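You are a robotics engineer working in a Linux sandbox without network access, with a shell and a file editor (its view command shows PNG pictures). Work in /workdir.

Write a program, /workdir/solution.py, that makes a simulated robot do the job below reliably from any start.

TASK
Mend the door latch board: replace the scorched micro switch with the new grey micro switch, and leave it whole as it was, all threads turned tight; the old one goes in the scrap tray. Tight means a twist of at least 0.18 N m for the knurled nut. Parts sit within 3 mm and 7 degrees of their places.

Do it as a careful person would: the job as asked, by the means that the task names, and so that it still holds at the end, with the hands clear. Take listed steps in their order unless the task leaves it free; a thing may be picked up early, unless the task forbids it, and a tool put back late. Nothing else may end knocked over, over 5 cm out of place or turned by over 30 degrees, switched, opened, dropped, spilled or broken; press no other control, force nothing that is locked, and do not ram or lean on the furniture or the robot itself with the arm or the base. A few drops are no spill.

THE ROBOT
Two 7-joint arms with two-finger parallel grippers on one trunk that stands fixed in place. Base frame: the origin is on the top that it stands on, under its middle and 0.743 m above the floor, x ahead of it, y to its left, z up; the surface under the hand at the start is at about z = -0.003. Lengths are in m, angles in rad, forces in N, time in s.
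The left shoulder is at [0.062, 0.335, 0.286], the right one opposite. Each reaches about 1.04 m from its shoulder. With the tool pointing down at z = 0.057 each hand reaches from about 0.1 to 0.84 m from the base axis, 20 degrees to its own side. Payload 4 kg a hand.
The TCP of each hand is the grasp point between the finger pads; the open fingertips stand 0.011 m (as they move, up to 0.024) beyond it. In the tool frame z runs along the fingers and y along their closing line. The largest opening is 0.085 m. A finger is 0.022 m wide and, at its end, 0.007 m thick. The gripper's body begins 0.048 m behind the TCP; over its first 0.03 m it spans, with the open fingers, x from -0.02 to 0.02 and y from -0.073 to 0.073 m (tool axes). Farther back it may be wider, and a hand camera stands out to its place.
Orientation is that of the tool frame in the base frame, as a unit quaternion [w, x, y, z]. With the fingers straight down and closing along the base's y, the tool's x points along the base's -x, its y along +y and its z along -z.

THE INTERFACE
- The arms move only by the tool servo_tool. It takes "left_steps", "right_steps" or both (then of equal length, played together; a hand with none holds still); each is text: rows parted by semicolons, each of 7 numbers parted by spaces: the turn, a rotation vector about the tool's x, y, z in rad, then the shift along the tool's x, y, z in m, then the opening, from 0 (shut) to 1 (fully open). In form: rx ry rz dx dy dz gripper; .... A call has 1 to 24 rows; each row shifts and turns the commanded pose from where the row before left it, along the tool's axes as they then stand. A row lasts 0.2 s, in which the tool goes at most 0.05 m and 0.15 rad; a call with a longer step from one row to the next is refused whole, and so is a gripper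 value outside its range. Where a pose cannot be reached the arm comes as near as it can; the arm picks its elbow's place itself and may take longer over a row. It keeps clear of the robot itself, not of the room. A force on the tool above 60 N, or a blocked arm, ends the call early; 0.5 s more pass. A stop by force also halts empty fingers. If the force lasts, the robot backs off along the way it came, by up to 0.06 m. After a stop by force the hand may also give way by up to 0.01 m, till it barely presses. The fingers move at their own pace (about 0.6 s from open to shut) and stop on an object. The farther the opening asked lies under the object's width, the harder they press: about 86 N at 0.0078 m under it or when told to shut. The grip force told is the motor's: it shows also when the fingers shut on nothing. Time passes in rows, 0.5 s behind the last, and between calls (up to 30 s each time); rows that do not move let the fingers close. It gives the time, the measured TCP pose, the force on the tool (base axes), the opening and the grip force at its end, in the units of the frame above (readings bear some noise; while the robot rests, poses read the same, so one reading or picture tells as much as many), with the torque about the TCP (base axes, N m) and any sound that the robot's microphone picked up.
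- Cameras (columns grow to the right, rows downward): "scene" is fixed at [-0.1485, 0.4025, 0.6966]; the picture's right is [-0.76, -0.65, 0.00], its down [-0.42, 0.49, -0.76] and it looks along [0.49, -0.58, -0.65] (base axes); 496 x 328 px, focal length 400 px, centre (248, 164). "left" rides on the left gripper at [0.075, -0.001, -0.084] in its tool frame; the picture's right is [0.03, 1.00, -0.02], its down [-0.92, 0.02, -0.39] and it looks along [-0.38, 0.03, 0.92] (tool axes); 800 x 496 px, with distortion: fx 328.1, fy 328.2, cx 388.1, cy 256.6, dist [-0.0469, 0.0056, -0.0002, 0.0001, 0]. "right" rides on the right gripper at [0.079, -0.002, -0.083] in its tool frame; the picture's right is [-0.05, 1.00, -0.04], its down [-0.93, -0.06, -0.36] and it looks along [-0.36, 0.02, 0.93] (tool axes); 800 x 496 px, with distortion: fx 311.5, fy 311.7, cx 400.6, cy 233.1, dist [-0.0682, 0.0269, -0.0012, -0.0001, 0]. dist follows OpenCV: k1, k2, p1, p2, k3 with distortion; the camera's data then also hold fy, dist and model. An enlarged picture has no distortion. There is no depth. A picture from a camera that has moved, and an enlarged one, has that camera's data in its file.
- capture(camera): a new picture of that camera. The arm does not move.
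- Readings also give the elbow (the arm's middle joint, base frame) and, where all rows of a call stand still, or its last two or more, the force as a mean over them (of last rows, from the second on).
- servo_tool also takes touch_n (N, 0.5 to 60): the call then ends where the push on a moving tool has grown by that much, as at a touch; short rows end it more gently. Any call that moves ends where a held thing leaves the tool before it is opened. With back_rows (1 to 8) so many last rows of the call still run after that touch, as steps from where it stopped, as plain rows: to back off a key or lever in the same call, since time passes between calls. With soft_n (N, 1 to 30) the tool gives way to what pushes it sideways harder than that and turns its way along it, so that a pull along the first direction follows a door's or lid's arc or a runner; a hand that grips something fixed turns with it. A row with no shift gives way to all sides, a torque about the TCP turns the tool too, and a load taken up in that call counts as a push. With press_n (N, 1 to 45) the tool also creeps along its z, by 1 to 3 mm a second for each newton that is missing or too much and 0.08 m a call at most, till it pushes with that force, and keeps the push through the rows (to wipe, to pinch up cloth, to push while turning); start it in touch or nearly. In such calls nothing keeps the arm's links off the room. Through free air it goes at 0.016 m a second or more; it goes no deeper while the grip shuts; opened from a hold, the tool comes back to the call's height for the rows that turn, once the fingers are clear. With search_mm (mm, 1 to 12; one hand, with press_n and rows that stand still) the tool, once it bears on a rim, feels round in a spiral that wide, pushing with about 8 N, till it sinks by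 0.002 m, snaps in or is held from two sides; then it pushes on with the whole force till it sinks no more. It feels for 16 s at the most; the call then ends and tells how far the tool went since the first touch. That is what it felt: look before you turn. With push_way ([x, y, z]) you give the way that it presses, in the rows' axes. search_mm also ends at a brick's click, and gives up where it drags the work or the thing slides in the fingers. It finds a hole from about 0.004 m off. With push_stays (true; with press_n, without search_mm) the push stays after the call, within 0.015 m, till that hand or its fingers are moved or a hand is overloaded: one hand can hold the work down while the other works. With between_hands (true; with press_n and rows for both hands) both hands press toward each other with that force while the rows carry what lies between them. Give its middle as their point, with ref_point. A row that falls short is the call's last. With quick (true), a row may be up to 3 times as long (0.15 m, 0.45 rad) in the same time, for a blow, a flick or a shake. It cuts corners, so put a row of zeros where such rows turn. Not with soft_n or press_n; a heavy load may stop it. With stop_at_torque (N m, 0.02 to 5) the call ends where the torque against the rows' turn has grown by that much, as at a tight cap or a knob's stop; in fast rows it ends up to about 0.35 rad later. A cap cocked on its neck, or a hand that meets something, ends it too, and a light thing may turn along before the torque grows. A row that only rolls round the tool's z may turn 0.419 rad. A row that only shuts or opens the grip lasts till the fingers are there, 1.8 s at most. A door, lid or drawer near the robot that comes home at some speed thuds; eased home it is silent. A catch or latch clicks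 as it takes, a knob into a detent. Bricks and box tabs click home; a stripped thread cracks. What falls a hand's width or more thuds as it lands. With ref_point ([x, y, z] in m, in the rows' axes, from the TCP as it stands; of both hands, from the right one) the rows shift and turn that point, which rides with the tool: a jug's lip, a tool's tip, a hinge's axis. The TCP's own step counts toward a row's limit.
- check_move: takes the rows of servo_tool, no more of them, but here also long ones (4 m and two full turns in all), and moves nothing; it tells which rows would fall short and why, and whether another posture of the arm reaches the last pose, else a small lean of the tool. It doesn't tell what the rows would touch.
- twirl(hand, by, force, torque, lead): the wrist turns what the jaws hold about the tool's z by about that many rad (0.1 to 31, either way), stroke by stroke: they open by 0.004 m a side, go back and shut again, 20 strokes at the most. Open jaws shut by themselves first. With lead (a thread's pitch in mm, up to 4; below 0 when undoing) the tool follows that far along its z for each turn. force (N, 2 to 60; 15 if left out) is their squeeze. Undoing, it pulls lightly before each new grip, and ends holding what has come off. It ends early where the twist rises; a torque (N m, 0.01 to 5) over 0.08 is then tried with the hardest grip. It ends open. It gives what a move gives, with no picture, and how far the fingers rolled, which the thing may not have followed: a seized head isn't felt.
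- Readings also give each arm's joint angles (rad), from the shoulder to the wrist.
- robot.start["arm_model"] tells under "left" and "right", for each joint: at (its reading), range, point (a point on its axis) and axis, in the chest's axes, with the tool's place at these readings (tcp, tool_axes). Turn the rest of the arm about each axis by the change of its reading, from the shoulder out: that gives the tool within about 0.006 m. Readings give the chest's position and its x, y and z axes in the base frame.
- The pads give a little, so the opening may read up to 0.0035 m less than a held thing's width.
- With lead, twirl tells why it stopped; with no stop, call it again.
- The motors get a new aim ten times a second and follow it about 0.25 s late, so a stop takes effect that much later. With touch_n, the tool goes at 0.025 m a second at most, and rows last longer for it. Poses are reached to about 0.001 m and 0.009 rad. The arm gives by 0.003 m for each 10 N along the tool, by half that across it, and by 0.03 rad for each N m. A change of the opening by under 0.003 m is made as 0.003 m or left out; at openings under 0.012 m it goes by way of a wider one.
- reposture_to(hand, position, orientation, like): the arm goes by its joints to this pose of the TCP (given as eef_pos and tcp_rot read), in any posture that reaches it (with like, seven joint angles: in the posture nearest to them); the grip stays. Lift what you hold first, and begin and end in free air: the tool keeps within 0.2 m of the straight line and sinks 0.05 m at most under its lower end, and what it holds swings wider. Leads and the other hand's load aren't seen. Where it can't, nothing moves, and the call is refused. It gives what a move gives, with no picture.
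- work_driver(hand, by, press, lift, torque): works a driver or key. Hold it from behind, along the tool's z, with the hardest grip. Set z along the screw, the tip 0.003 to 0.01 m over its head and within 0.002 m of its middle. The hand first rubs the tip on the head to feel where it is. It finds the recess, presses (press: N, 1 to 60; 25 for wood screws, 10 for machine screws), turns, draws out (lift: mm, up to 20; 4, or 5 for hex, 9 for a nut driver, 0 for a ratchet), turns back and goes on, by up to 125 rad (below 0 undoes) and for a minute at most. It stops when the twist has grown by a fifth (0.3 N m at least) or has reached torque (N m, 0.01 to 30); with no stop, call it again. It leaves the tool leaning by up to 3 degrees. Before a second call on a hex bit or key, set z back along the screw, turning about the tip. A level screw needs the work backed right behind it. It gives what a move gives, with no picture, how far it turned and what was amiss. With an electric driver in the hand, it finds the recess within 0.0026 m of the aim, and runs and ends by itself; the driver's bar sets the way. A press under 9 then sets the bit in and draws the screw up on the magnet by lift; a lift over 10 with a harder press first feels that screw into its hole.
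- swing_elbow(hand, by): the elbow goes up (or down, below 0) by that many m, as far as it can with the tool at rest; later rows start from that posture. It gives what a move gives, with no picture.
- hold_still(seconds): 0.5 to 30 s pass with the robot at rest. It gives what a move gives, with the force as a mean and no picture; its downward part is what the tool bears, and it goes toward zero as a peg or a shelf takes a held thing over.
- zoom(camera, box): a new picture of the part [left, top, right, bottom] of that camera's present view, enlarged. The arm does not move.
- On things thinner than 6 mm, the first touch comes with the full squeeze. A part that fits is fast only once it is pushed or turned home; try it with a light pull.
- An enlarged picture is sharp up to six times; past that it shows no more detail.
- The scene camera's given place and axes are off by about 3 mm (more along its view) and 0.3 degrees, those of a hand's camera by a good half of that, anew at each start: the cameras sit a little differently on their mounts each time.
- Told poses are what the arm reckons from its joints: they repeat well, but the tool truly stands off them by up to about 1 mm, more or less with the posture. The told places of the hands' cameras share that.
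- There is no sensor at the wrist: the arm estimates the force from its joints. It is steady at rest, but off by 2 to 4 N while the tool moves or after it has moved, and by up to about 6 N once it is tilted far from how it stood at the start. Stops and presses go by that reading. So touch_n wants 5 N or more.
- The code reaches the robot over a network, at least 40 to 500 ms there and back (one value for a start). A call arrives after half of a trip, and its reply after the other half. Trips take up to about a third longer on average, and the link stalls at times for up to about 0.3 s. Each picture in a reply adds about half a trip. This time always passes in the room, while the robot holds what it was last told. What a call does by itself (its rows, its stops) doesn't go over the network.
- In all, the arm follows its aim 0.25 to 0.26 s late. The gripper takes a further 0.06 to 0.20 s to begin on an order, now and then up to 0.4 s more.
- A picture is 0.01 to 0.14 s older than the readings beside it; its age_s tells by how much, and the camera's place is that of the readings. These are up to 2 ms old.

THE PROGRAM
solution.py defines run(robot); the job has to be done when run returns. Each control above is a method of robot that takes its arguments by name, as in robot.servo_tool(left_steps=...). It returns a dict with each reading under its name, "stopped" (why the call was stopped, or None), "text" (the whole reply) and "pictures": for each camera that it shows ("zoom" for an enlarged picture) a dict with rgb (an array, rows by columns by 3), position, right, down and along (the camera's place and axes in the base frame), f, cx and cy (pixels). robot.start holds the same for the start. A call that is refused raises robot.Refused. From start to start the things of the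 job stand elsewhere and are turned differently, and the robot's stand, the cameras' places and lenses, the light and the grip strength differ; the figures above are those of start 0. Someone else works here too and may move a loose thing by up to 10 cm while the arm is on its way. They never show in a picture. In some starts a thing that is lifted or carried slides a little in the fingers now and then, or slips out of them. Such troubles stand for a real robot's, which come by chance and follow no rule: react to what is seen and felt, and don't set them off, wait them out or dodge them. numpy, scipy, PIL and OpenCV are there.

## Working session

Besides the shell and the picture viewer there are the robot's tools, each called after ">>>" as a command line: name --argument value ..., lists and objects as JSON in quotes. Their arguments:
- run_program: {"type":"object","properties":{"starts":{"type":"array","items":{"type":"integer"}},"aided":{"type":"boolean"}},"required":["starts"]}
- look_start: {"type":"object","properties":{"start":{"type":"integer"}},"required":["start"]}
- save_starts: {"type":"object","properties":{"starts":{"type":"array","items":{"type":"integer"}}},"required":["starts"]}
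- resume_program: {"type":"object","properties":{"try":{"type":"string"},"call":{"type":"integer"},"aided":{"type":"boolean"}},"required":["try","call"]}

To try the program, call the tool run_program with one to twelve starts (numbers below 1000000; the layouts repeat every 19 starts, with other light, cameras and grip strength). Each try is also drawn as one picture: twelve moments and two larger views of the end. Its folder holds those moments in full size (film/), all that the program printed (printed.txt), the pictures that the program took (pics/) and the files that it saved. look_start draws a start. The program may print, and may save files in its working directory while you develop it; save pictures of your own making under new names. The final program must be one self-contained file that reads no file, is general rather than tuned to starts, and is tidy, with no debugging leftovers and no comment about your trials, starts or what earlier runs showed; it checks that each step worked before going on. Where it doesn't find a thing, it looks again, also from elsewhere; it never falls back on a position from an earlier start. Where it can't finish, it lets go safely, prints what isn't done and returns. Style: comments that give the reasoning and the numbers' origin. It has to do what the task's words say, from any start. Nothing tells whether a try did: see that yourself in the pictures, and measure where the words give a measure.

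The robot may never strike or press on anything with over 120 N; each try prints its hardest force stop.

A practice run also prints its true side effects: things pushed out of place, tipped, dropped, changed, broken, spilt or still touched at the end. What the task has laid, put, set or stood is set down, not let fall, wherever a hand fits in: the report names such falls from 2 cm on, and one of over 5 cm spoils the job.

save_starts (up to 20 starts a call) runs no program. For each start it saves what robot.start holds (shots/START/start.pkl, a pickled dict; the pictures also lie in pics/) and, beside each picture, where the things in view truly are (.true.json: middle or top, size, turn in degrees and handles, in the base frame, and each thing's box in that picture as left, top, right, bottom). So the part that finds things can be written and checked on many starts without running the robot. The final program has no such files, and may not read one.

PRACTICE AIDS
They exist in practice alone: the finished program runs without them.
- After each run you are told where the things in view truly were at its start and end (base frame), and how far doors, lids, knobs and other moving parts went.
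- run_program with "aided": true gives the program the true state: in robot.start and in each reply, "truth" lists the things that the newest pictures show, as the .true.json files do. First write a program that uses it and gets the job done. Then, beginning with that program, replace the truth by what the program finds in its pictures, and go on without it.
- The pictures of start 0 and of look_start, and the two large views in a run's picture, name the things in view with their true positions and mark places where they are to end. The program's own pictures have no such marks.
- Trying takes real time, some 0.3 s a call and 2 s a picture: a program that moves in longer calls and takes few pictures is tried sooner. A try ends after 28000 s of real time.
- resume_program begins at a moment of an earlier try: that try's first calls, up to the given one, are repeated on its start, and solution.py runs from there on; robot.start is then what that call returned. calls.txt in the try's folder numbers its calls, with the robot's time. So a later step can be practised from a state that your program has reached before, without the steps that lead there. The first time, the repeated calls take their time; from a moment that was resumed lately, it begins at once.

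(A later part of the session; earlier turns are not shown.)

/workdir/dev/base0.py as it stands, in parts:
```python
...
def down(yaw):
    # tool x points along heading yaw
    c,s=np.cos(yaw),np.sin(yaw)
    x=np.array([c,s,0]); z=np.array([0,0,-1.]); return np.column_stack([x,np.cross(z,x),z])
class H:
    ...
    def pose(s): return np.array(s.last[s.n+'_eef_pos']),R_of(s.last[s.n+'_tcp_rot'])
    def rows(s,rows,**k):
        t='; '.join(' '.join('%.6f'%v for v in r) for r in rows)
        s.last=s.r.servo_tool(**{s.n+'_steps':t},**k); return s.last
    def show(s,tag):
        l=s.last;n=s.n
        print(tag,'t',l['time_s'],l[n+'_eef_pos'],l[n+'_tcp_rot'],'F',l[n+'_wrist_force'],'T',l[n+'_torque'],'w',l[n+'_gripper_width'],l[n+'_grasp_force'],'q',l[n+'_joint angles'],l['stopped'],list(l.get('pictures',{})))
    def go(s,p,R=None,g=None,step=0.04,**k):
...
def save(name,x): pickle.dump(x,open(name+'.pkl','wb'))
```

```bash
cd /workdir; ls -R runs/003_start0; cut -c1-400 runs/003_start0/printed.txt; cat runs/003_start0/calls.txt | cut -c1-200
```

```text
runs/003_start0:
calls.txt
film
film.png
pics
printed.txt
solution.py

runs/003_start0/film:
00_0s.png
01_0s.png
02_5s.png
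03_5s.png
04_5s.png
05_10s.png
06_10s.png
07_16s.png
08_16s.png
09_16s.png
10_19s.png
11_19s.png

runs/003_start0/pics:
000_left.json
000_left.png
000_right.json
000_right.png
000_scene.json
000_scene.png
001_zoom.json
001_zoom.png
003_right.json
003_right.png
004_zoom.json
004_zoom.png
005_zoom.json
005_zoom.png
006_zoom.json
006_zoom.png
008_zoom.json
008_zoom.png
010_right.json
010_right.png
011_zoom.json
011_zoom.png
012_zoom.json
012_zoom.png
014_zoom.json
014_zoom.png
016_right.json
016_right.png
017_zoom.json
017_zoom.png
020_right.json
020_right.png
['Refused', 'start']
1.56 times; it has an f, cx and cy of its own
go [ 0.3  -0.12  0.32] t 2.7 [0.2994, -0.1205, 0.32] [0.002, 0.0, 1.0, -0.002] F [1.2, -0.9, 0.3] T [0.22, 0.22, -0.04] w 0.0851 0.1 q [-0.483, 0.318, -1.529, 1.759, 0.328, 1.381, 2.033] None []
time_s: 2.7
left_eef_pos: [0.5387, 0.0712, 0.2881]
left_tcp_rot: [-0.001, 0.0, 1.0, 0.001]
left_wrist_force: [0.0, 0.0, 0.0]
left_torque: [-0.01, 0.0, 0.0]
left_gripper_width: 0.0851
left_grasp_force: 0.1
left_joint angles: [0.29, 0.623, -0.408, 1.096, 0.234, 1.466, 2.489]
left_elbow: [0.2951, 0.266, 0.6291]
right_eef_pos: [0.2994, -0.1205, 0.32]
right_tcp_rot: [0.002, 0.0, 1.0, -0.002]
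right_wrist_force: [1.2, -0.9, 0.3]
right_torque: [0.22, 0.22, -0.04]
right_gripper_width: 0.0851
right_grasp_force: 0.1
right_joint angles: [-0.483, 0.318, -1.529, 1.759, 0.328, 1.381, 2.033]
right_elbow: [0.165, -0.3978, 0.6881]
right joints allow a turn about the tool's z of: [5.411, -1.92]
chest position: [-0.0001, 0.0001, 0.2858]
chest axes: [[1.0, 0.0, 0.0], [0.0, 1.0, 0.0], [0.0, 0.0, 1.0]]
taken
dict_keys(['stopped', 'text', 'taken', 'truth', 'pictures'])
{'position': array([ 0.2195, -0.1224,  0.4034]), 'right': array([0.0499, 0.9979, 0.0425]), 'down': array([ 0.93  , -0.0619,  0.3624]), 'along': array([ 0.3642,  0.0214, -0.9311]), 'f': 861.4, 'cx': 10.6, 'cy': -130.1, 'age_s': 0.044, 'rgb': (499, 800, 3)}
go [ 0.23  -0.115  0.1  ] t 8.5 [0.2286, -0.1139, 0.1008] [-0.001, 0.001, 1.0, 0.002] F [0.8, -0.2, 1.0] T [0.02, 0.13, 0.0] w 0.0851 0.0 q [0.148, 0.506, -0.995, 2.325, 0.724, 0.654, 1.449] None []
[{'name': 'cam lever', 'centre': [0.246, -0.081, 0.017], 'size': [0.036, 0.013, 0.011], 'yaw': -88.0, 'tilt': 0, 'foot_top_z': [0.012, 0.023]}, {'name': 'cam lever', 'centre': [0.249, -0.169, 0.017], 'size': [0.036, 0.013, 0.011], 'yaw': -88.0, 'tilt': 0, 'foot_top_z': [0.012, 0.023]}, {'name': 'red micro switch', 'centre': [0.204, -0.071, 0.017], 'size': [0.034, 0.017, 0.01], 'yaw': -178.0, 'tilt
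{'position': array([ 0.1488, -0.1156,  0.1842]), 'right': array([0.0521, 0.9975, 0.0462]), 'down': array([ 0.931 , -0.0652,  0.3591]), 'along': array([ 0.3612,  0.0243, -0.9322]), 'f': 1547.5, 'cx': 402.9, 'cy': 314.8, 'age_s': 0.056, 'rgb': (499, 800, 3)}
go [ 0.23  -0.115  0.1  ] t 14.6 [0.2309, -0.1147, 0.0991] [-0.002, 0.709, 0.705, -0.001] F [-1.1, 0.5, -0.5] T [-0.07, -0.18, -0.01] w 0.0851 0.0 q [0.457, 0.367, -0.541, 2.33, 0.372, 0.524, 0.272] None []
go [ 0.149 -0.171  0.1  ] t 18.2 [0.1681, -0.1581, 0.1005] [0.0, 0.885, 0.466, -0.001] F [-0.8, -0.3, 0.3] T [0.04, 0.06, 0.04] w 0.0851 0.1 q [0.414, 0.262, -0.695, 2.529, 0.396, 0.442, -0.485] None []
1 0.3 s zoom
2 2.7 s servo_tool
3 3.2 s capture
4 3.9 s zoom
5 4.5 s zoom
6 5.3 s zoom
7 5.9 s zoom
8 8.5 s servo_tool
9 8.9 s capture
10 9.6 s zoom
11 10.3 s zoom
12 11.0 s zoom
13 14.6 s servo_tool
14 15.1 s capture
15 15.8 s zoom
16 18.2 s servo_tool
17 18.7 s capture
```

View /workdir/runs/003_start0/film.png

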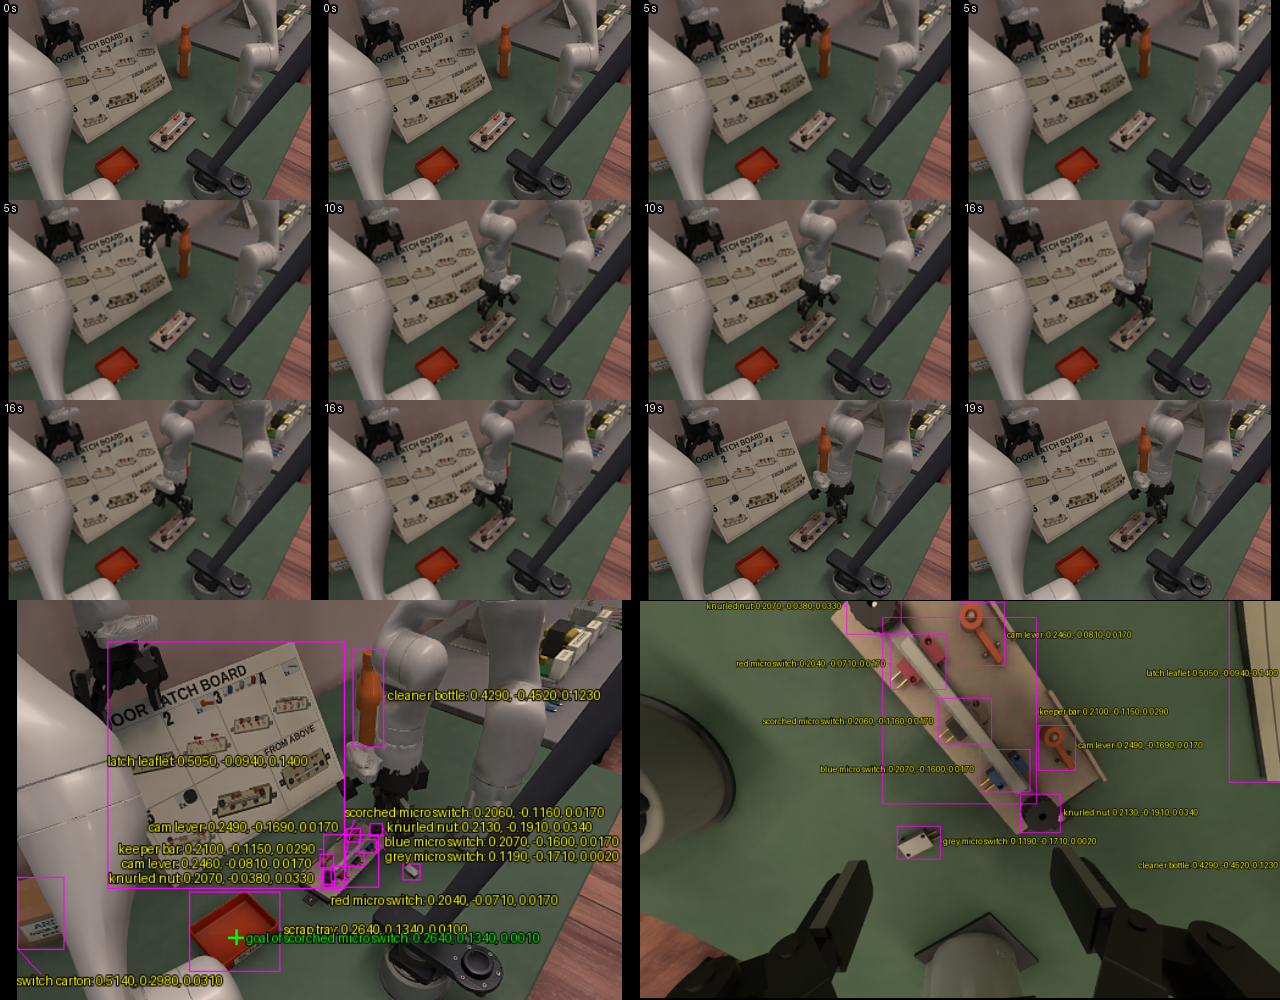

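View /workdir/runs/003_start0/pics/011_zoom.png

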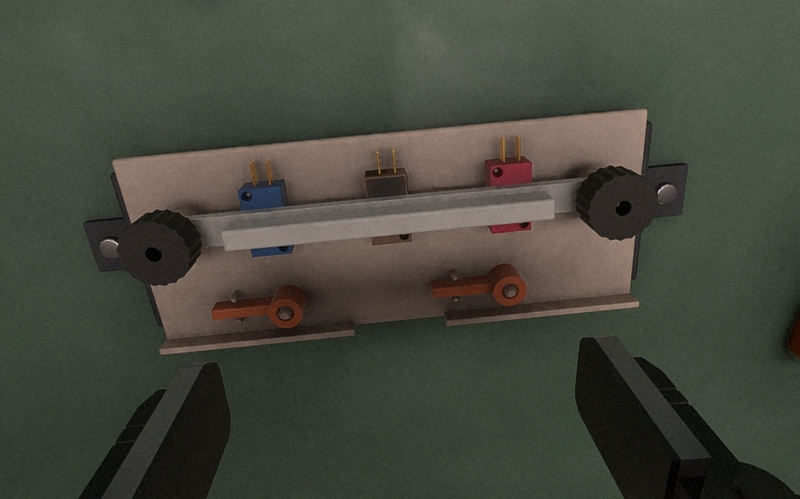

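View /workdir/runs/003_start0/pics/012_zoom.png

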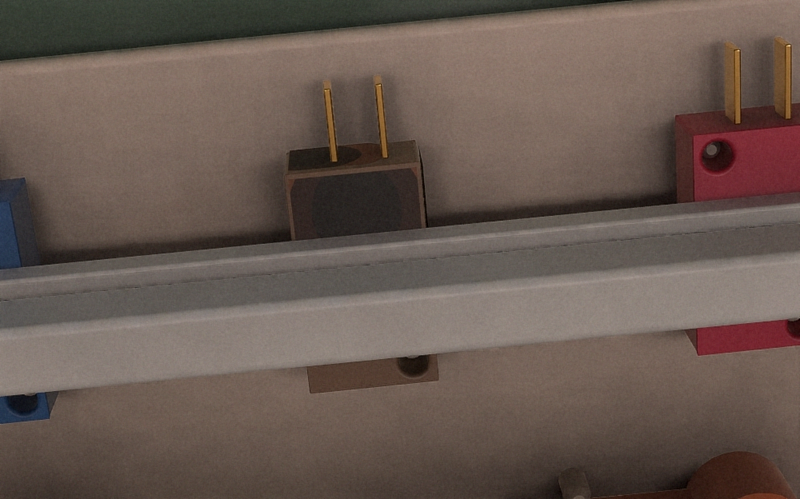

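View /workdir/runs/003_start0/pics/017_zoom.png

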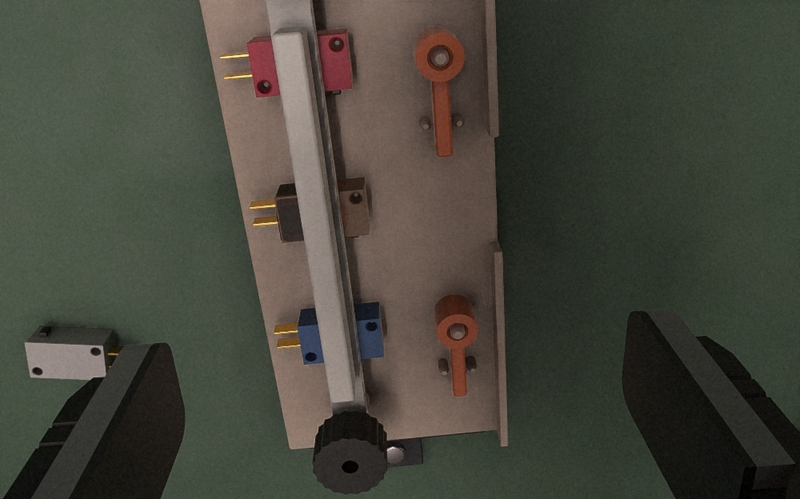

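View /workdir/runs/003_start0/pics/003_right.png

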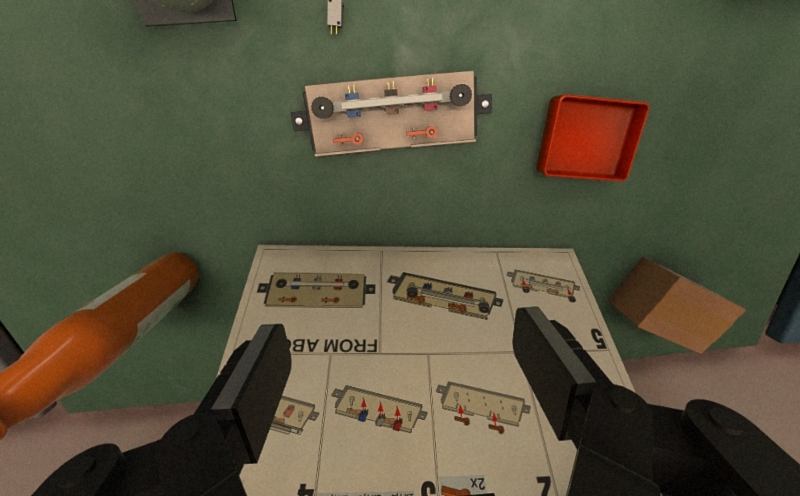

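View /workdir/runs/003_start0/pics/006_zoom.png

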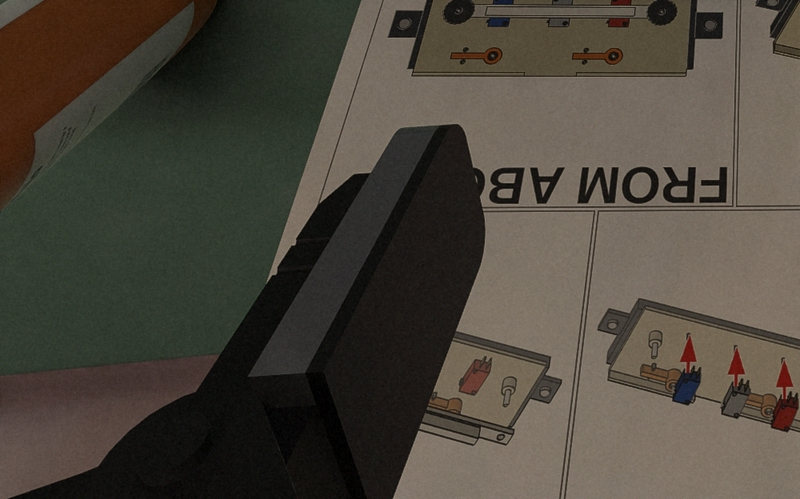

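```bash
cd /workdir; python3 -c "
from PIL import Image
import numpy as np
a=[np.array(Image.open(f'runs/003_start0/pics/{n}_zoom.png').convert('RGB')) for n in ('004','005','006','008')]
im=np.vstack([np.hstack(a[:2]),np.hstack(a[2:])])[::-1,::-1]
Image.fromarray(np.clip(im*1.8,0,255).astype('uint8')).save('dev/leaf.png')
"
```

```text
(no output)
```

View /workdir/dev/leaf.png

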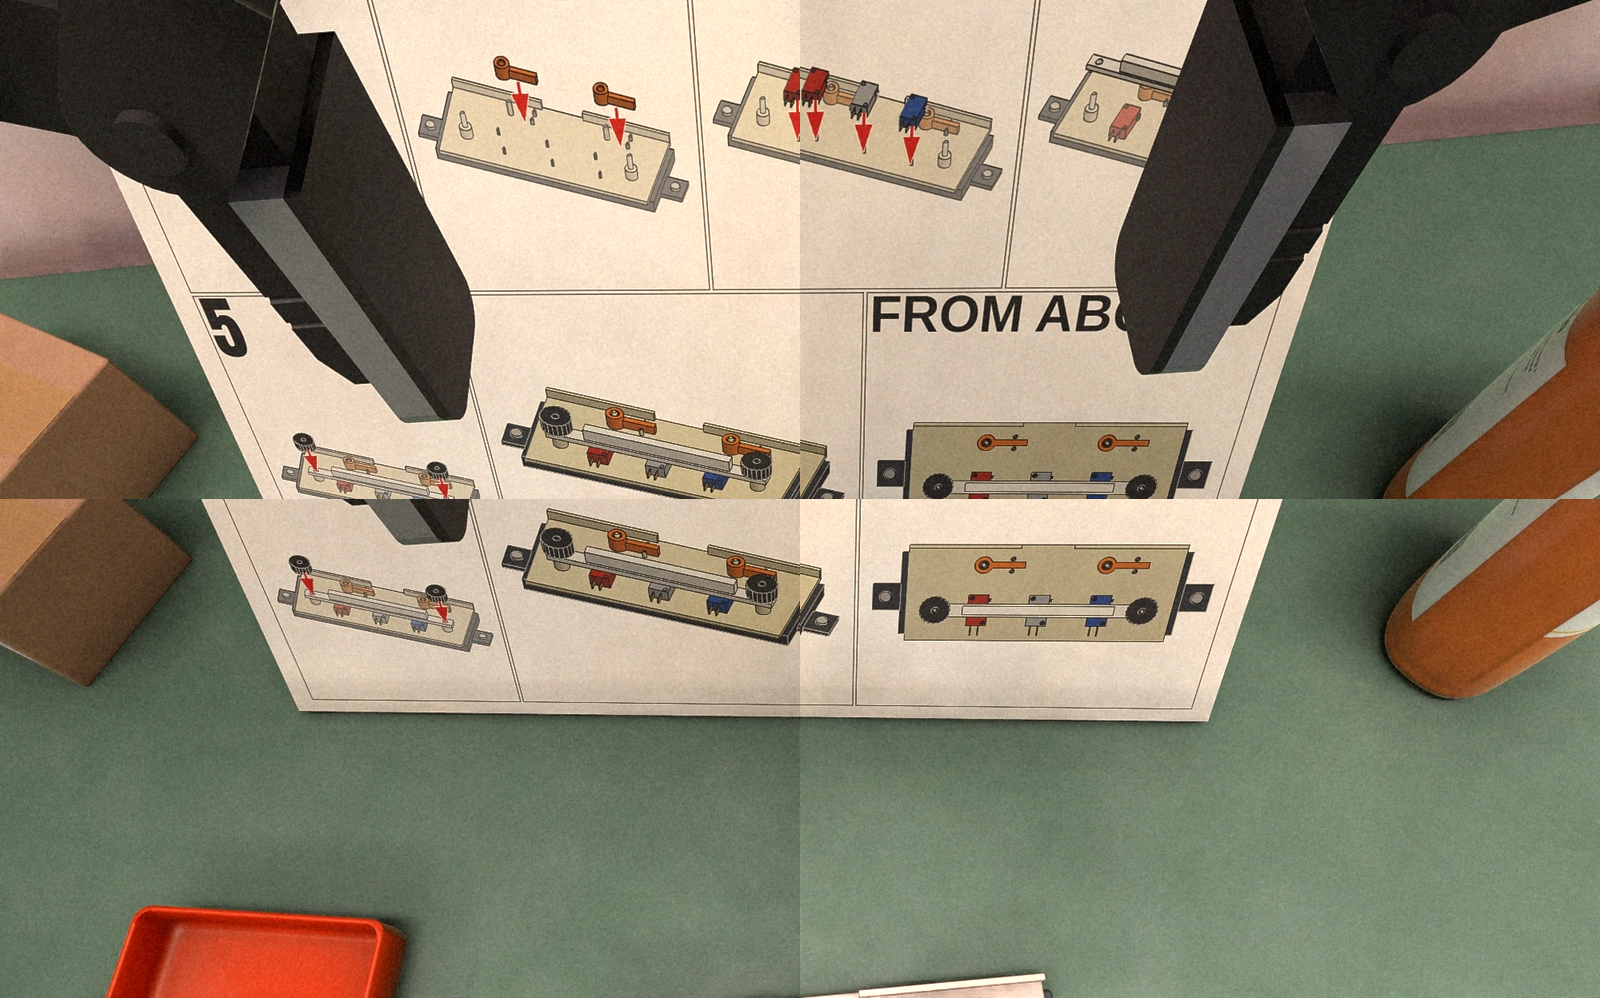

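View /workdir/runs/003_start0/pics/014_zoom.png

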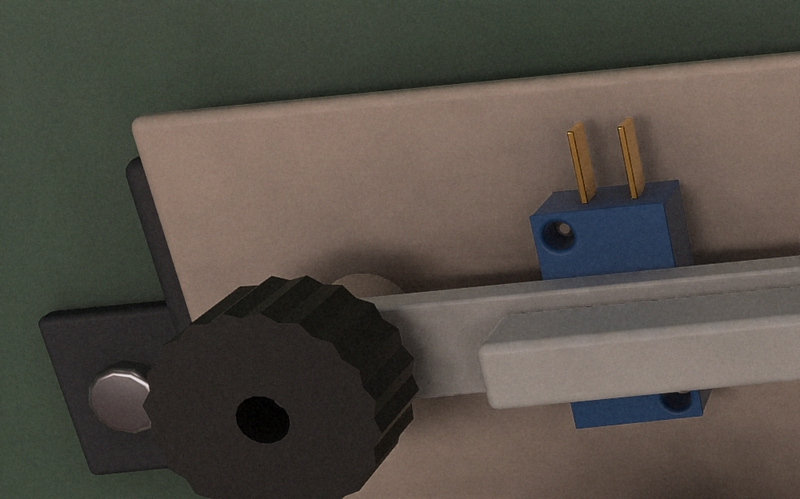

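```bash
cd /workdir; cat dev/base0.py > solution.py; cat >> solution.py <<'E'
def tr(r,*names):
    for t in r['truth']:
        if any(n in t['name'] for n in names): print('  T',t['name'],t['centre'],t['yaw'],t['tilt'],t['foot_top_z'])
def run(robot):
    T={t['name']:t for t in robot.start['truth']}
    nuts=[t for t in robot.start['truth'] if 'nut' in t['name']]
    h=H(robot,'left')
    b=T['keeper bar']; c=np.array(b['centre']); yaw=np.radians(b['yaw'])
    h.go([c[0],c[1],0.26],down(np.pi))
    n=np.array(nuts[1]['centre']); top=nuts[1]['foot_top_z'][1]
    print(h.last['text'].split('\n')[-3:],[k for k in h.last if 'allow' in k])
    R=down(yaw+np.pi)
    h.go([n[0],n[1],0.08],R)
    for i in range(3):
        h.rows([[0]*6+[1]]); h.show('zero')
    for i in range(4):
        h.rows([[0,0,0,0.0003,0,0,1]]); h.show('dx.3')
    for i in range(4):
        h.rows([[0,0,0,0,0.0003,0,1]]); h.show('dy.3')
    for i in range(3):
        h.go([n[0],n[1],0.08],R,g=0.45)
    r=robot.zoom(camera='left',box=[280,230,520,430])
    print(robot.check_move(left_steps='0 0 0 0.5 0 0 1;0 0 4 0 0 0 1'))
    h.go([n[0],n[1],top+0.017],R,touch_n=8)
    h.go([n[0],n[1],top+0.017],R,touch_n=8)
    r=robot.zoom(camera='left',box=[280,250,520,450]); tr(r,'nut')
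    for i in range(3):
        h.last=robot.twirl(hand='left',by=-12,lead=-1.0); h.show('twirl'); print([l for l in h.last['text'].split('\n') if not l.startswith(('left_','right_','chest'))]); print(h.last.keys())
        r=robot.zoom(camera='left',box=[280,250,520,450]); tr(r,'nut')
        if h.last['left_grasp_force']>3: break
    p,_=h.pose()
    h.go(p+[0,0,0.03],step=0.003,touch_n=10)
    r=robot.zoom(camera='left',box=[280,230,520,430]); tr(r,'nut')
    print('.'*1500)
E
```

```text
(no output)
```

>>> run_program --starts '[3]' --aided true

```text
start 3: the program ran to its end; ended at 206 s after 29 calls; force stops 0; side effects: none; picture: runs/004_start3/film.png
truly, at the start (base frame, m): cam lever middle [0.303, -0.127, 0.015], turned -84.0 degrees; cam lever middle [0.313, -0.225, 0.015], turned -84.0 degrees; red micro switch middle [0.255, -0.119, 0.014], turned -174.0 degrees; grey micro switch middle [0.154, -0.155, -0.002], turned -150.0 degrees; blue micro switch middle [0.266, -0.219, 0.014], turned -174.0 degrees; keeper bar middle [0.265, -0.167, 0.028], turned -84.0 degrees; knurled nut middle [0.256, -0.082, 0.033], turned -84.0 degrees; knurled nut middle [0.274, -0.253, 0.034], turned 12.0 degrees; scorched micro switch middle [0.26, -0.169, 0.014], turned -174.0 degrees; latch scrap top [0.292, 0.098, -0.004], turned -84.0 degrees; cordless drill middle [0.484, -0.562, 0.103], turned 122.0 degrees; cleaner bottle middle [0.273, -0.449, 0.118], turned 102.0 degrees; latch leaflet middle [0.548, -0.096, 0.131], turned -77.0 degrees; scrap tray middle [0.292, 0.098, 0.006], turned -84.0 degrees; kitchen cleaner spray middle [0.677, -0.457, 0.127], turned -52.0 degrees; switch carton middle [0.55, 0.275, 0.025], turned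 -78.0 degrees
truly, at the end (base frame, m): cam lever middle [0.303, -0.127, 0.015], turned -84.0 degrees; cam lever middle [0.313, -0.225, 0.015], turned -84.0 degrees; red micro switch middle [0.255, -0.119, 0.014], turned -174.0 degrees; grey micro switch middle [0.154, -0.155, -0.002], turned -150.0 degrees; blue micro switch middle [0.266, -0.219, 0.014], turned -174.0 degrees; keeper bar middle [0.265, -0.167, 0.028], turned -84.0 degrees; knurled nut middle [0.256, -0.082, 0.033], turned -84.0 degrees; knurled nut middle [0.274, -0.253, 0.039], turned -141.0 degrees; scorched micro switch middle [0.26, -0.169, 0.014], turned -174.0 degrees; latch scrap top [0.292, 0.098, -0.004], turned -84.0 degrees; cleaner bottle middle [0.273, -0.449, 0.118], turned 102.0 degrees; cordless drill middle [0.484, -0.562, 0.103], turned 122.0 degrees; latch leaflet middle [0.548, -0.096, 0.131], turned -77.0 degrees; kitchen cleaner spray middle [0.677, -0.457, 0.127], turned -52.0 degrees; scrap tray middle [0.292, 0.098, 0.006], turned -84.0 degrees
 []
['time_s: 201.4', 'fingers rolled: -10.821', 'strokes: 4', 'stopped: it has come off its thread and is still held']
dict_keys(['stopped', 'text', 'time_s', 'left_eef_pos', 'left_tcp_rot', 'left_wrist_force', 'left_torque', 'left_gripper_width', 'left_grasp_force', 'left_joint angles', 'left_elbow', 'right_eef_pos', 'right_tcp_rot', 'right_wrist_force', 'right_torque', 'right_gripper_width', 'right_grasp_force', 'right_joint angles', 'right_elbow', 'chest position', 'chest axes', 'fingers rolled', 'strokes', 'truth', 'pictures'])
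  T knurled nut [0.256, -0.082, 0.033] -84.0 0 [0.025, 0.041]
  T knurled nut [0.274, -0.252, 0.044] -141.0 2 [0.035, 0.053]
go [ 0.274  -0.2512  0.1018] t 205.1 [0.2741, -0.2503, 0.1019] [0.003, 0.561, 0.827, -0.008] F [0.5, -0.8, -0.4] T [-0.06, 0.09, -0.05] w 0.0388 0.0 q [1.452, 0.941, 0.538, 1.126, -0.476, 1.178, -2.875] None []
  T knurled nut [0.256, -0.082, 0.033] -84.0 0 [0.025, 0.041]
  T knurled nut [0.274, -0.253, 0.039] -141.0 0 [0.03, 0.047]
............................................................................................................................................................................................................................................................................................................................................................................................................................................................................................................................................................................................................................................................................................................................................................................................................................................................................................................................................................................................................................................................................................................................................................................................................................................................................................................................................................................................................................................................................................................................................................
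```

```bash
cd /workdir; grep -v '^dict_keys\|^\.\.\.' runs/004_start3/printed.txt | cut -c1-330 | sed 's/, /,/g'; ls runs/004_start3/pics/*.png; cat > dev/mont.py <<'E'
import sys,glob,numpy as np
from PIL import Image, ImageDraw
out=sys.argv[1]; cols=int(sys.argv[2]); w=int(sys.argv[3]); fs=sys.argv[4:]
ims=[]
for f in fs:
    im=Image.open(f).convert('RGB'); im=im.resize((w,int(im.height*w/im.width)),Image.LANCZOS); ImageDraw.Draw(im).text((3,3),f.replace('runs/','').replace('/pics',''),fill=(255,255,0)); ims.append(im)
h=max(i.height for i in ims); rows=-(-len(ims)//cols)
M=Image.new('RGB',(cols*w,rows*h))
for k,im in enumerate(ims): M.paste(im,((k%cols)*w,(k//cols)*h))
M.save(out)
E
python3 dev/mont.py dev/m.png 3 520 runs/004_start3/pics/*zoom.png
```

```text
go [ 0.265 -0.167  0.26 ] t 1.8 [0.2651,-0.1672,0.26] [0.001,-0.001,1.0,0.002] F [1.3,-2.2,0.8] T [0.28,0.12,-0.15] w 0.0852 0.0 q [1.185,0.583,0.012,1.206,-0.003,1.356,1.965] None []
["left joints allow a turn about the tool's z of: [1.745,-5.585]",'chest position: [-0.0,-0.0001,0.2857]','chest axes: [[1.0,0.0,0.0],[0.0,1.0,0.0],[0.0,0.0,1.0]]'] ["left joints allow a turn about the tool's z of"]
go [ 0.274 -0.253  0.08 ] t 5.2 [0.2738,-0.254,0.0802] [-0.001,0.67,0.743,-0.003] F [-0.6,-0.3,0.4] T [-0.03,-0.15,-0.11] w 0.0852 0.0 q [0.953,1.037,-0.632,1.079,0.576,1.189,3.063] None []
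zero t 6.3 [0.273,-0.2537,0.0802] [0.0,0.669,0.743,-0.002] F [0.6,-1.3,0.4] T [0.16,-0.01,-0.11] w 0.0852 0.1 q [0.953,1.035,-0.63,1.08,0.574,1.185,3.061] None []
zero t 7.5 [0.273,-0.2537,0.0801] [-0.001,0.669,0.743,-0.003] F [0.6,-1.3,0.5] T [0.15,-0.01,-0.12] w 0.0852 0.1 q [0.953,1.035,-0.63,1.08,0.574,1.185,3.061] None []
zero t 8.7 [0.273,-0.2537,0.0801] [-0.001,0.669,0.743,-0.003] F [0.5,-1.3,0.5] T [0.15,-0.02,-0.12] w 0.0852 0.0 q [0.953,1.035,-0.63,1.08,0.574,1.185,3.061] None []
dx.3 t 9.9 [0.273,-0.2537,0.0801] [-0.001,0.669,0.743,-0.003] F [0.6,-1.3,0.5] T [0.15,0.0,-0.12] w 0.0852 0.1 q [0.953,1.035,-0.63,1.08,0.574,1.185,3.061] None []
dx.3 t 11.1 [0.273,-0.2537,0.0801] [-0.001,0.669,0.743,-0.003] F [0.5,-1.2,0.5] T [0.15,-0.01,-0.11] w 0.0852 0.0 q [0.953,1.035,-0.63,1.08,0.574,1.185,3.061] None []
dx.3 t 12.2 [0.2738,-0.2529,0.0801] [-0.001,0.669,0.743,-0.003] F [-0.3,-0.6,-0.3] T [0.03,-0.17,-0.09] w 0.0852 0.0 q [0.951,1.035,-0.63,1.084,0.574,1.185,3.061] None []
dx.3 t 13.4 [0.2737,-0.253,0.0801] [-0.001,0.669,0.743,-0.003] F [-0.4,-0.6,-0.2] T [0.03,-0.18,-0.09] w 0.0852 0.1 q [0.951,1.035,-0.63,1.084,0.574,1.185,3.061] None []
dy.3 t 14.6 [0.2737,-0.253,0.0801] [-0.001,0.669,0.743,-0.003] F [-0.4,-0.6,-0.4] T [0.03,-0.17,-0.1] w 0.0852 0.1 q [0.951,1.035,-0.63,1.084,0.574,1.185,3.061] None []
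dy.3 t 15.8 [0.2737,-0.253,0.0801] [-0.001,0.669,0.743,-0.003] F [-0.4,-0.5,-0.4] T [0.02,-0.17,-0.1] w 0.0852 0.0 q [0.951,1.035,-0.63,1.084,0.574,1.185,3.061] None []
dy.3 t 17.1 [0.2744,-0.2519,0.0796] [-0.001,0.669,0.743,-0.003] F [-0.4,-0.7,-0.1] T [0.06,-0.15,-0.07] w 0.0852 0.1 q [0.949,1.033,-0.63,1.087,0.574,1.183,3.061] None []
dy.3 t 18.2 [0.2744,-0.2521,0.0798] [-0.001,0.669,0.743,-0.003] F [-0.4,-0.5,-0.3] T [0.04,-0.16,-0.06] w 0.0852 0.1 q [0.949,1.033,-0.632,1.086,0.574,1.183,3.063] None []
go [ 0.274 -0.253  0.08 ] t 20.0 [0.2747,-0.2537,0.0809] [0.002,0.669,0.743,0.001] F [0.4,-1.3,2.5] T [0.17,0.03,-0.04] w 0.0384 0.1 q [0.956,1.033,-0.627,1.08,0.578,1.187,3.058] None []
go [ 0.274 -0.253  0.08 ] t 21.2 [0.2737,-0.2526,0.0793] [0.002,0.669,0.743,0.001] F [0.7,-0.7,1.9] T [-0.01,0.01,-0.05] w 0.0384 0.1 q [0.956,1.033,-0.627,1.087,0.579,1.182,3.054] None []
go [ 0.274 -0.253  0.08 ] t 22.4 [0.2735,-0.2535,0.0799] [-0.003,0.669,0.743,0.0] F [0.5,-0.8,2.0] T [-0.03,-0.02,-0.06] w 0.0384 0.1 q [0.956,1.038,-0.63,1.073,0.574,1.196,3.063] None []
{'stopped': None,'text': 'left hand would fall short: row 1,2 (row 1: joint 4 at its end (1 is at the shoulder); short by 0.039 m and 0.0 rad; no clear posture reaches the last pose from here; it does with the tool turned by [-0.192,0.175,0.0] rad about the base axes)','left hand would fall short': 'row 1,2 (row 1: joint 4
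go [ 0.274 -0.253  0.06 ] t 25.4 [0.274,-0.2529,0.0602] [0.002,0.669,0.743,0.001] F [1.6,-1.6,1.8] T [0.15,0.2,-0.05] w 0.0384 0.1 q [0.956,1.058,-0.618,1.101,0.592,1.145,3.046] None []
go [ 0.274 -0.253  0.06 ] t 26.6 [0.2739,-0.2521,0.0604] [-0.001,0.67,0.742,-0.003] F [-0.5,0.2,1.5] T [-0.06,-0.14,-0.05] w 0.0384 0.0 q [0.949,1.059,-0.625,1.103,0.586,1.145,3.054] None []
  T knurled nut [0.256,-0.082,0.033] -84.0 0 [0.025,0.041]
  T knurled nut [0.274,-0.253,0.034] 12.0 0 [0.026,0.043]
twirl t 87.0 [0.2744,-0.2529,0.0626] [-0.006,-0.524,0.852,0.002] F [1.5,-1.4,0.7] T [0.07,0.24,-0.04] w 0.0384 0.2 q [1.086,0.991,-0.281,1.1,0.25,1.084,0.677] None []
['time_s: 87.0','fingers rolled: -12.008','strokes: 5']
  T knurled nut [0.256,-0.082,0.033] -84.0 0 [0.025,0.041]
  T knurled nut [0.274,-0.253,0.036] -20.0 0 [0.027,0.044]
twirl t 147.1 [0.2745,-0.252,0.0644] [0.009,0.963,0.27,-0.005] F [1.4,-1.9,0.6] T [0.14,0.14,-0.16] w 0.0384 0.0 q [1.314,0.953,0.227,1.148,-0.229,1.047,-1.614] None []
['time_s: 147.1','fingers rolled: -12.008','strokes: 5']
  T knurled nut [0.256,-0.082,0.033] -84.0 0 [0.025,0.041]
  T knurled nut [0.274,-0.253,0.037] -48.0 0 [0.029,0.046]
twirl t 201.4 [0.274,-0.2512,0.0718] [0.003,0.561,0.827,-0.008] F [0.1,0.3,-1.3] T [-0.23,-0.02,-0.04] w 0.0248 58.6 q [1.45,0.979,0.525,1.15,-0.494,1.119,-2.861] it has come off its thread and is still held []
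['time_s: 201.4','fingers rolled: -10.821','strokes: 4','stopped: it has come off its thread and is still held']
  T knurled nut [0.256,-0.082,0.033] -84.0 0 [0.025,0.041]
  T knurled nut [0.274,-0.252,0.044] -141.0 2 [0.035,0.053]
go [ 0.274  -0.2512  0.1018] t 205.1 [0.2741,-0.2503,0.1019] [0.003,0.561,0.827,-0.008] F [0.5,-0.8,-0.4] T [-0.06,0.09,-0.05] w 0.0388 0.0 q [1.452,0.941,0.538,1.126,-0.476,1.178,-2.875] None []
  T knurled nut [0.256,-0.082,0.033] -84.0 0 [0.025,0.041]
  T knurled nut [0.274,-0.253,0.039] -141.0 0 [0.03,0.047]
runs/004_start3/pics/000_left.png
runs/004_start3/pics/000_right.png
runs/004_start3/pics/000_scene.png
runs/004_start3/pics/021_zoom.png
runs/004_start3/pics/025_zoom.png
runs/004_start3/pics/028_zoom.png
runs/004_start3/pics/031_zoom.png
runs/004_start3/pics/034_zoom.png
runs/004_start3/pics/036_zoom.png
```

View /workdir/dev/m.png

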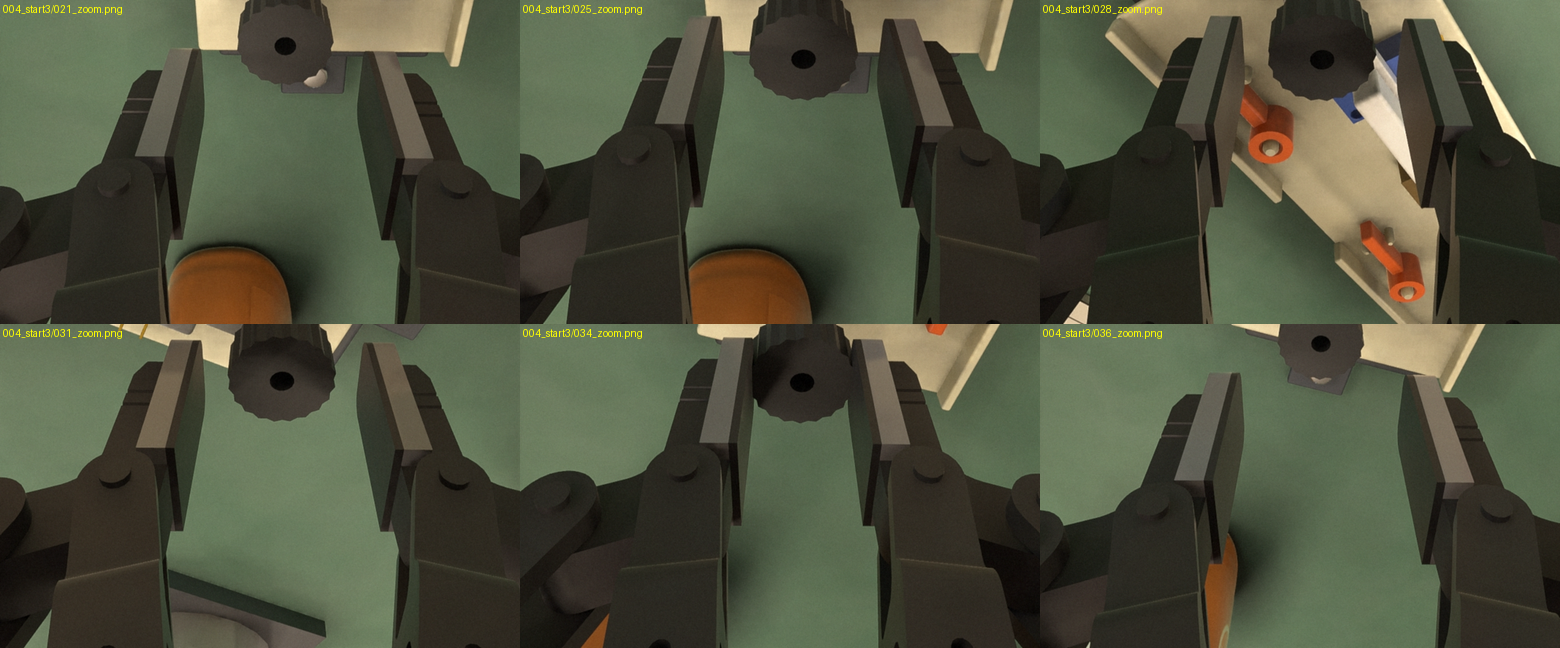

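```bash
cd /workdir; cat > dev/base1.py <<'E'
import numpy as np, cv2, pickle
from scipy.spatial.transform import Rotation as Rot
LOG=open('log.txt','w')
def log(*a): print(*a,file=LOG,flush=True)
def R_of(q): return Rot.from_quat([q[1],q[2],q[3],q[0]]).as_matrix()
def q_of(R):
    q=Rot.from_matrix(R).as_quat(); return [float(q[3]),float(q[0]),float(q[1]),float(q[2])]
def down(yaw):
    c,s=np.cos(yaw),np.sin(yaw)
    x=np.array([c,s,0]); z=np.array([0,0,-1.]); return np.column_stack([x,np.cross(z,x),z])
def S(x): return str(x).replace(', ',',')
NP=[0]
class H:
    def __init__(s,robot,name):
        s.r=robot; s.n=name; s.last=robot.start; s.g=1.0; s.sync()
    def sync(s): s.p,s.R=s.pose()
    def pose(s): return np.array(s.last[s.n+'_eef_pos']),R_of(s.last[s.n+'_tcp_rot'])
    def rows(s,rows,**k):
        t='; '.join(' '.join('%.6f'%v for v in r) for r in rows)
        s.last=s.r.servo_tool(**{s.n+'_steps':t},**k)
        for r in rows:
            s.p=s.p+s.R@np.array(r[3:6]); s.R=s.R@Rot.from_rotvec(r[:3]).as_matrix()
        if s.last['stopped'] or 'press_n' in k or 'soft_n' in k: s.sync()
        return s.last
    def show(s,tag):
        l=s.last;n=s.n; p,R=s.pose()
        ex=[x for x in l['text'].split('\n') if not x.startswith(('left','right','chest','time'))]
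        log(tag,'t',l['time_s'],S(l[n+'_eef_pos']),'yaw %.1f'%np.degrees(np.arctan2(R[1,0],R[0,0])),'F',S(l[n+'_wrist_force']),'Tz',l[n+'_torque'][2],'w',l[n+'_gripper_width'],l[n+'_grasp_force'],'q7',l[n+'_joint angles'][6],ex or '')
    def go(s,p=None,R=None,g=None,step=0.04,quiet=False,**k):
        p0,R0=s.p,s.R; p=np.array(p0 if p is None else p,float)
        if R is None: R=R0
        if g is not None: s.g=g
        rv=Rot.from_matrix(R0.T@R).as_rotvec()
        n=int(max(1,np.ceil(np.linalg.norm(p-p0)/step),np.ceil(np.linalg.norm(rv)/0.14)))
        rows=[];Rc=R0
        for i in range(n):
            rows.append([*(rv/n),*(Rc.T@(p-p0)/n),s.g]); Rc=Rc@Rot.from_rotvec(rv/n).as_matrix()
        for i in range(0,n,24):
            if s.rows(rows[i:i+24],**k)['stopped']: break
        if not quiet or s.last['stopped']: s.show('go '+S(np.round(p,4).tolist()))
        return s.last
    def grip(s,g):
        s.g=g; s.rows([[0]*6+[g]]*2); s.show('grip %.2f'%g)
    def roll(s,a):
        n=int(np.ceil(abs(a)/0.4)); s.rows([[0,0,a/n,0,0,0,s.g]]*n)
    def pic(s,tag,box=None,*names):
        r=s.r.zoom(camera=s.n,box=box) if box else s.r.capture(camera=s.n)
        NP[0]+=1
        pickle.dump(dict(pic=list(r['pictures'].values())[0],pose=s.pose(),truth=r.get('truth'),w=s.last[s.n+'_gripper_width'],q=s.last[s.n+'_joint angles']),open('p%02d_%s.pkl'%(NP[0],tag),'wb'))
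        for t in r.get('truth',[]):
            if any(n in t['name'] for n in names): log('  T',t['name'],S(t['centre']),t['yaw'],t['tilt'],S(t['foot_top_z']))
        return r
E
cat dev/base1.py > solution.py; cat >> solution.py <<'E'
def run(robot):
    T={t['name']:t for t in robot.start['truth']}
    nuts=[t for t in robot.start['truth'] if 'nut' in t['name']]
    h=H(robot,'left')
    b=T['keeper bar']; c=np.array(b['centre']); yaw=np.radians(b['yaw']); z0=-0.008
    h.go([c[0],c[1],0.26],down(np.pi))
    for k,a in enumerate((yaw-np.pi/2,yaw,yaw+np.pi/2)):
        h.go([c[0],c[1],0.09],down(a))
        h.pic('board',[138,100,638,412])
        h.pic('boardc',[288,180,488,305])
    h.go([0.154,-0.155,0.07],down(np.radians(-60)))
    h.pic('spare',[318,200,458,288])
    h.go([0.154,-0.155,0.07],down(np.radians(-150)))
    h.pic('spare',[318,200,458,288])
    R=down(yaw-1.2)
    for nut,park in zip(nuts,([0.19,-0.05],[0.19,-0.1])):
        n=np.array(nut['centre']); top=nut['foot_top_z'][1]
        h.go([n[0],n[1],0.09],R,g=0.45)
        h.go([n[0],n[1],top+0.017],R,touch_n=8)
        h.last=robot.twirl(hand='left',by=-31,lead=-0.8); h.sync(); h.show('twirl'); h.pic('nut',[300,230,480,342],'nut')
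        if not h.last['stopped']:
            h.go(None,R)
            h.last=robot.twirl(hand='left',by=-31,lead=-0.8); h.sync(); h.show('twirl')
        h.g=0.0
        h.go(h.p+[0,0,0.03],step=0.005)
        h.go(None,R)
        h.pic('nutup',[300,200,480,340],'nut')
        h.go([*park,0.09],R)
        h.go([*park,z0+0.025],R,touch_n=6,step=0.004)
        h.grip(0.45)
        h.go([*park,0.09],R)
    R=down(yaw)
    for nut in nuts:
        n=np.array(nut['centre'])
        h.go([n[0],n[1],0.07],R,g=1)
        h.pic('stud',[320,230,456,314])
    h.go([c[0],c[1],0.08],R,g=0.3)
    h.go([c[0],c[1],0.036+0.024-0.009],R,touch_n=8)
    h.grip(0)
    h.go(h.p+[0,0,0.035],step=0.003)
    h.pic('bar',None,'bar')
    h.go([0.39,c[1],0.09],R)
    h.go([0.39,c[1],0.02],R,touch_n=6,step=0.004)
    h.grip(0.4)
    h.go([0.39,c[1],0.09],R,g=1)
    for k,a in enumerate((yaw-np.pi/2,yaw,yaw+np.pi/2)):
        h.go([c[0],c[1],0.09],down(a))
        h.pic('open',[138,100,638,412],'bar','nut')
    s=np.array(T['scorched micro switch']['centre'])
    R=down(yaw-np.pi/2)
    h.go(None,down(yaw)); h.go([s[0]+0.003,s[1],0.06],R,g=0.4)
    h.pic('old',[320,230,456,314])
    h.go([s[0]+0.003,s[1],0.009+0.024+0.003],R,touch_n=8)
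    h.grip(0)
    h.go(h.p+[0,0,0.03],step=0.003)
    h.pic('oldup',[300,210,480,340],'scorched')
    h.go([s[0],s[1],0.09]); h.go([0.292,0.098,0.09])
    h.go([0.292,0.098,0.015],touch_n=6,step=0.004); h.grip(0.4); h.go([0.292,0.098,0.09],g=1)
    h.go([s[0],s[1],0.09])
    for k,a in enumerate((yaw-np.pi/2,yaw,yaw+np.pi/2)):
        h.go([s[0]+0.003,s[1],0.05],down(a))
        h.pic('pins',[320,225,456,309])
E
```

```text
(no output)
```

>>> run_program --starts '[3]' --aided true

```text
start 3: the program ran to its end; ended at 288 s after 76 calls; force stops 0; side effects: the hand isn't clear of latch keeper; latch nut0 was turned back after it was tightened; picture: runs/005_start3/film.png
truly, at the start (base frame, m): cam lever middle [0.303, -0.127, 0.015], turned -84.0 degrees; cam lever middle [0.313, -0.225, 0.015], turned -84.0 degrees; red micro switch middle [0.255, -0.119, 0.014], turned -174.0 degrees; grey micro switch middle [0.154, -0.155, -0.002], turned -150.0 degrees; blue micro switch middle [0.266, -0.219, 0.014], turned -174.0 degrees; keeper bar middle [0.265, -0.167, 0.028], turned -84.0 degrees; knurled nut middle [0.256, -0.082, 0.033], turned -84.0 degrees; knurled nut middle [0.274, -0.253, 0.034], turned 12.0 degrees; scorched micro switch middle [0.26, -0.169, 0.014], turned -174.0 degrees; latch scrap top [0.292, 0.098, -0.004], turned -84.0 degrees; latch leaflet middle [0.548, -0.096, 0.131], turned -77.0 degrees; scrap tray middle [0.292, 0.098, 0.006], turned -84.0 degrees; tumbler middle [0.282, 0.304, 0.038], turned 28.0 degrees; switch carton middle [0.55, 0.275, 0.025], turned -78.0 degrees
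truly, at the end (base frame, m): cam lever middle [0.303, -0.127, 0.015], turned -84.0 degrees; cam lever middle [0.313, -0.225, 0.015], turned -84.0 degrees; red micro switch middle [0.255, -0.119, 0.014], turned -174.0 degrees; grey micro switch middle [0.154, -0.155, -0.002], turned -150.0 degrees; blue micro switch middle [0.266, -0.219, 0.014], turned -174.0 degrees; keeper bar middle [0.265, -0.168, 0.028], turned -84.0 degrees; knurled nut middle [0.256, -0.082, 0.037], turned 141.0 degrees; knurled nut middle [0.274, -0.253, 0.034], turned 12.0 degrees; scorched micro switch middle [0.26, -0.169, 0.014], turned -174.0 degrees; latch scrap top [0.292, 0.097, -0.004], turned -84.0 degrees; scrap tray middle [0.292, 0.097, 0.006], turned -84.0 degrees; latch leaflet middle [0.548, -0.096, 0.131], turned -77.0 degrees
```

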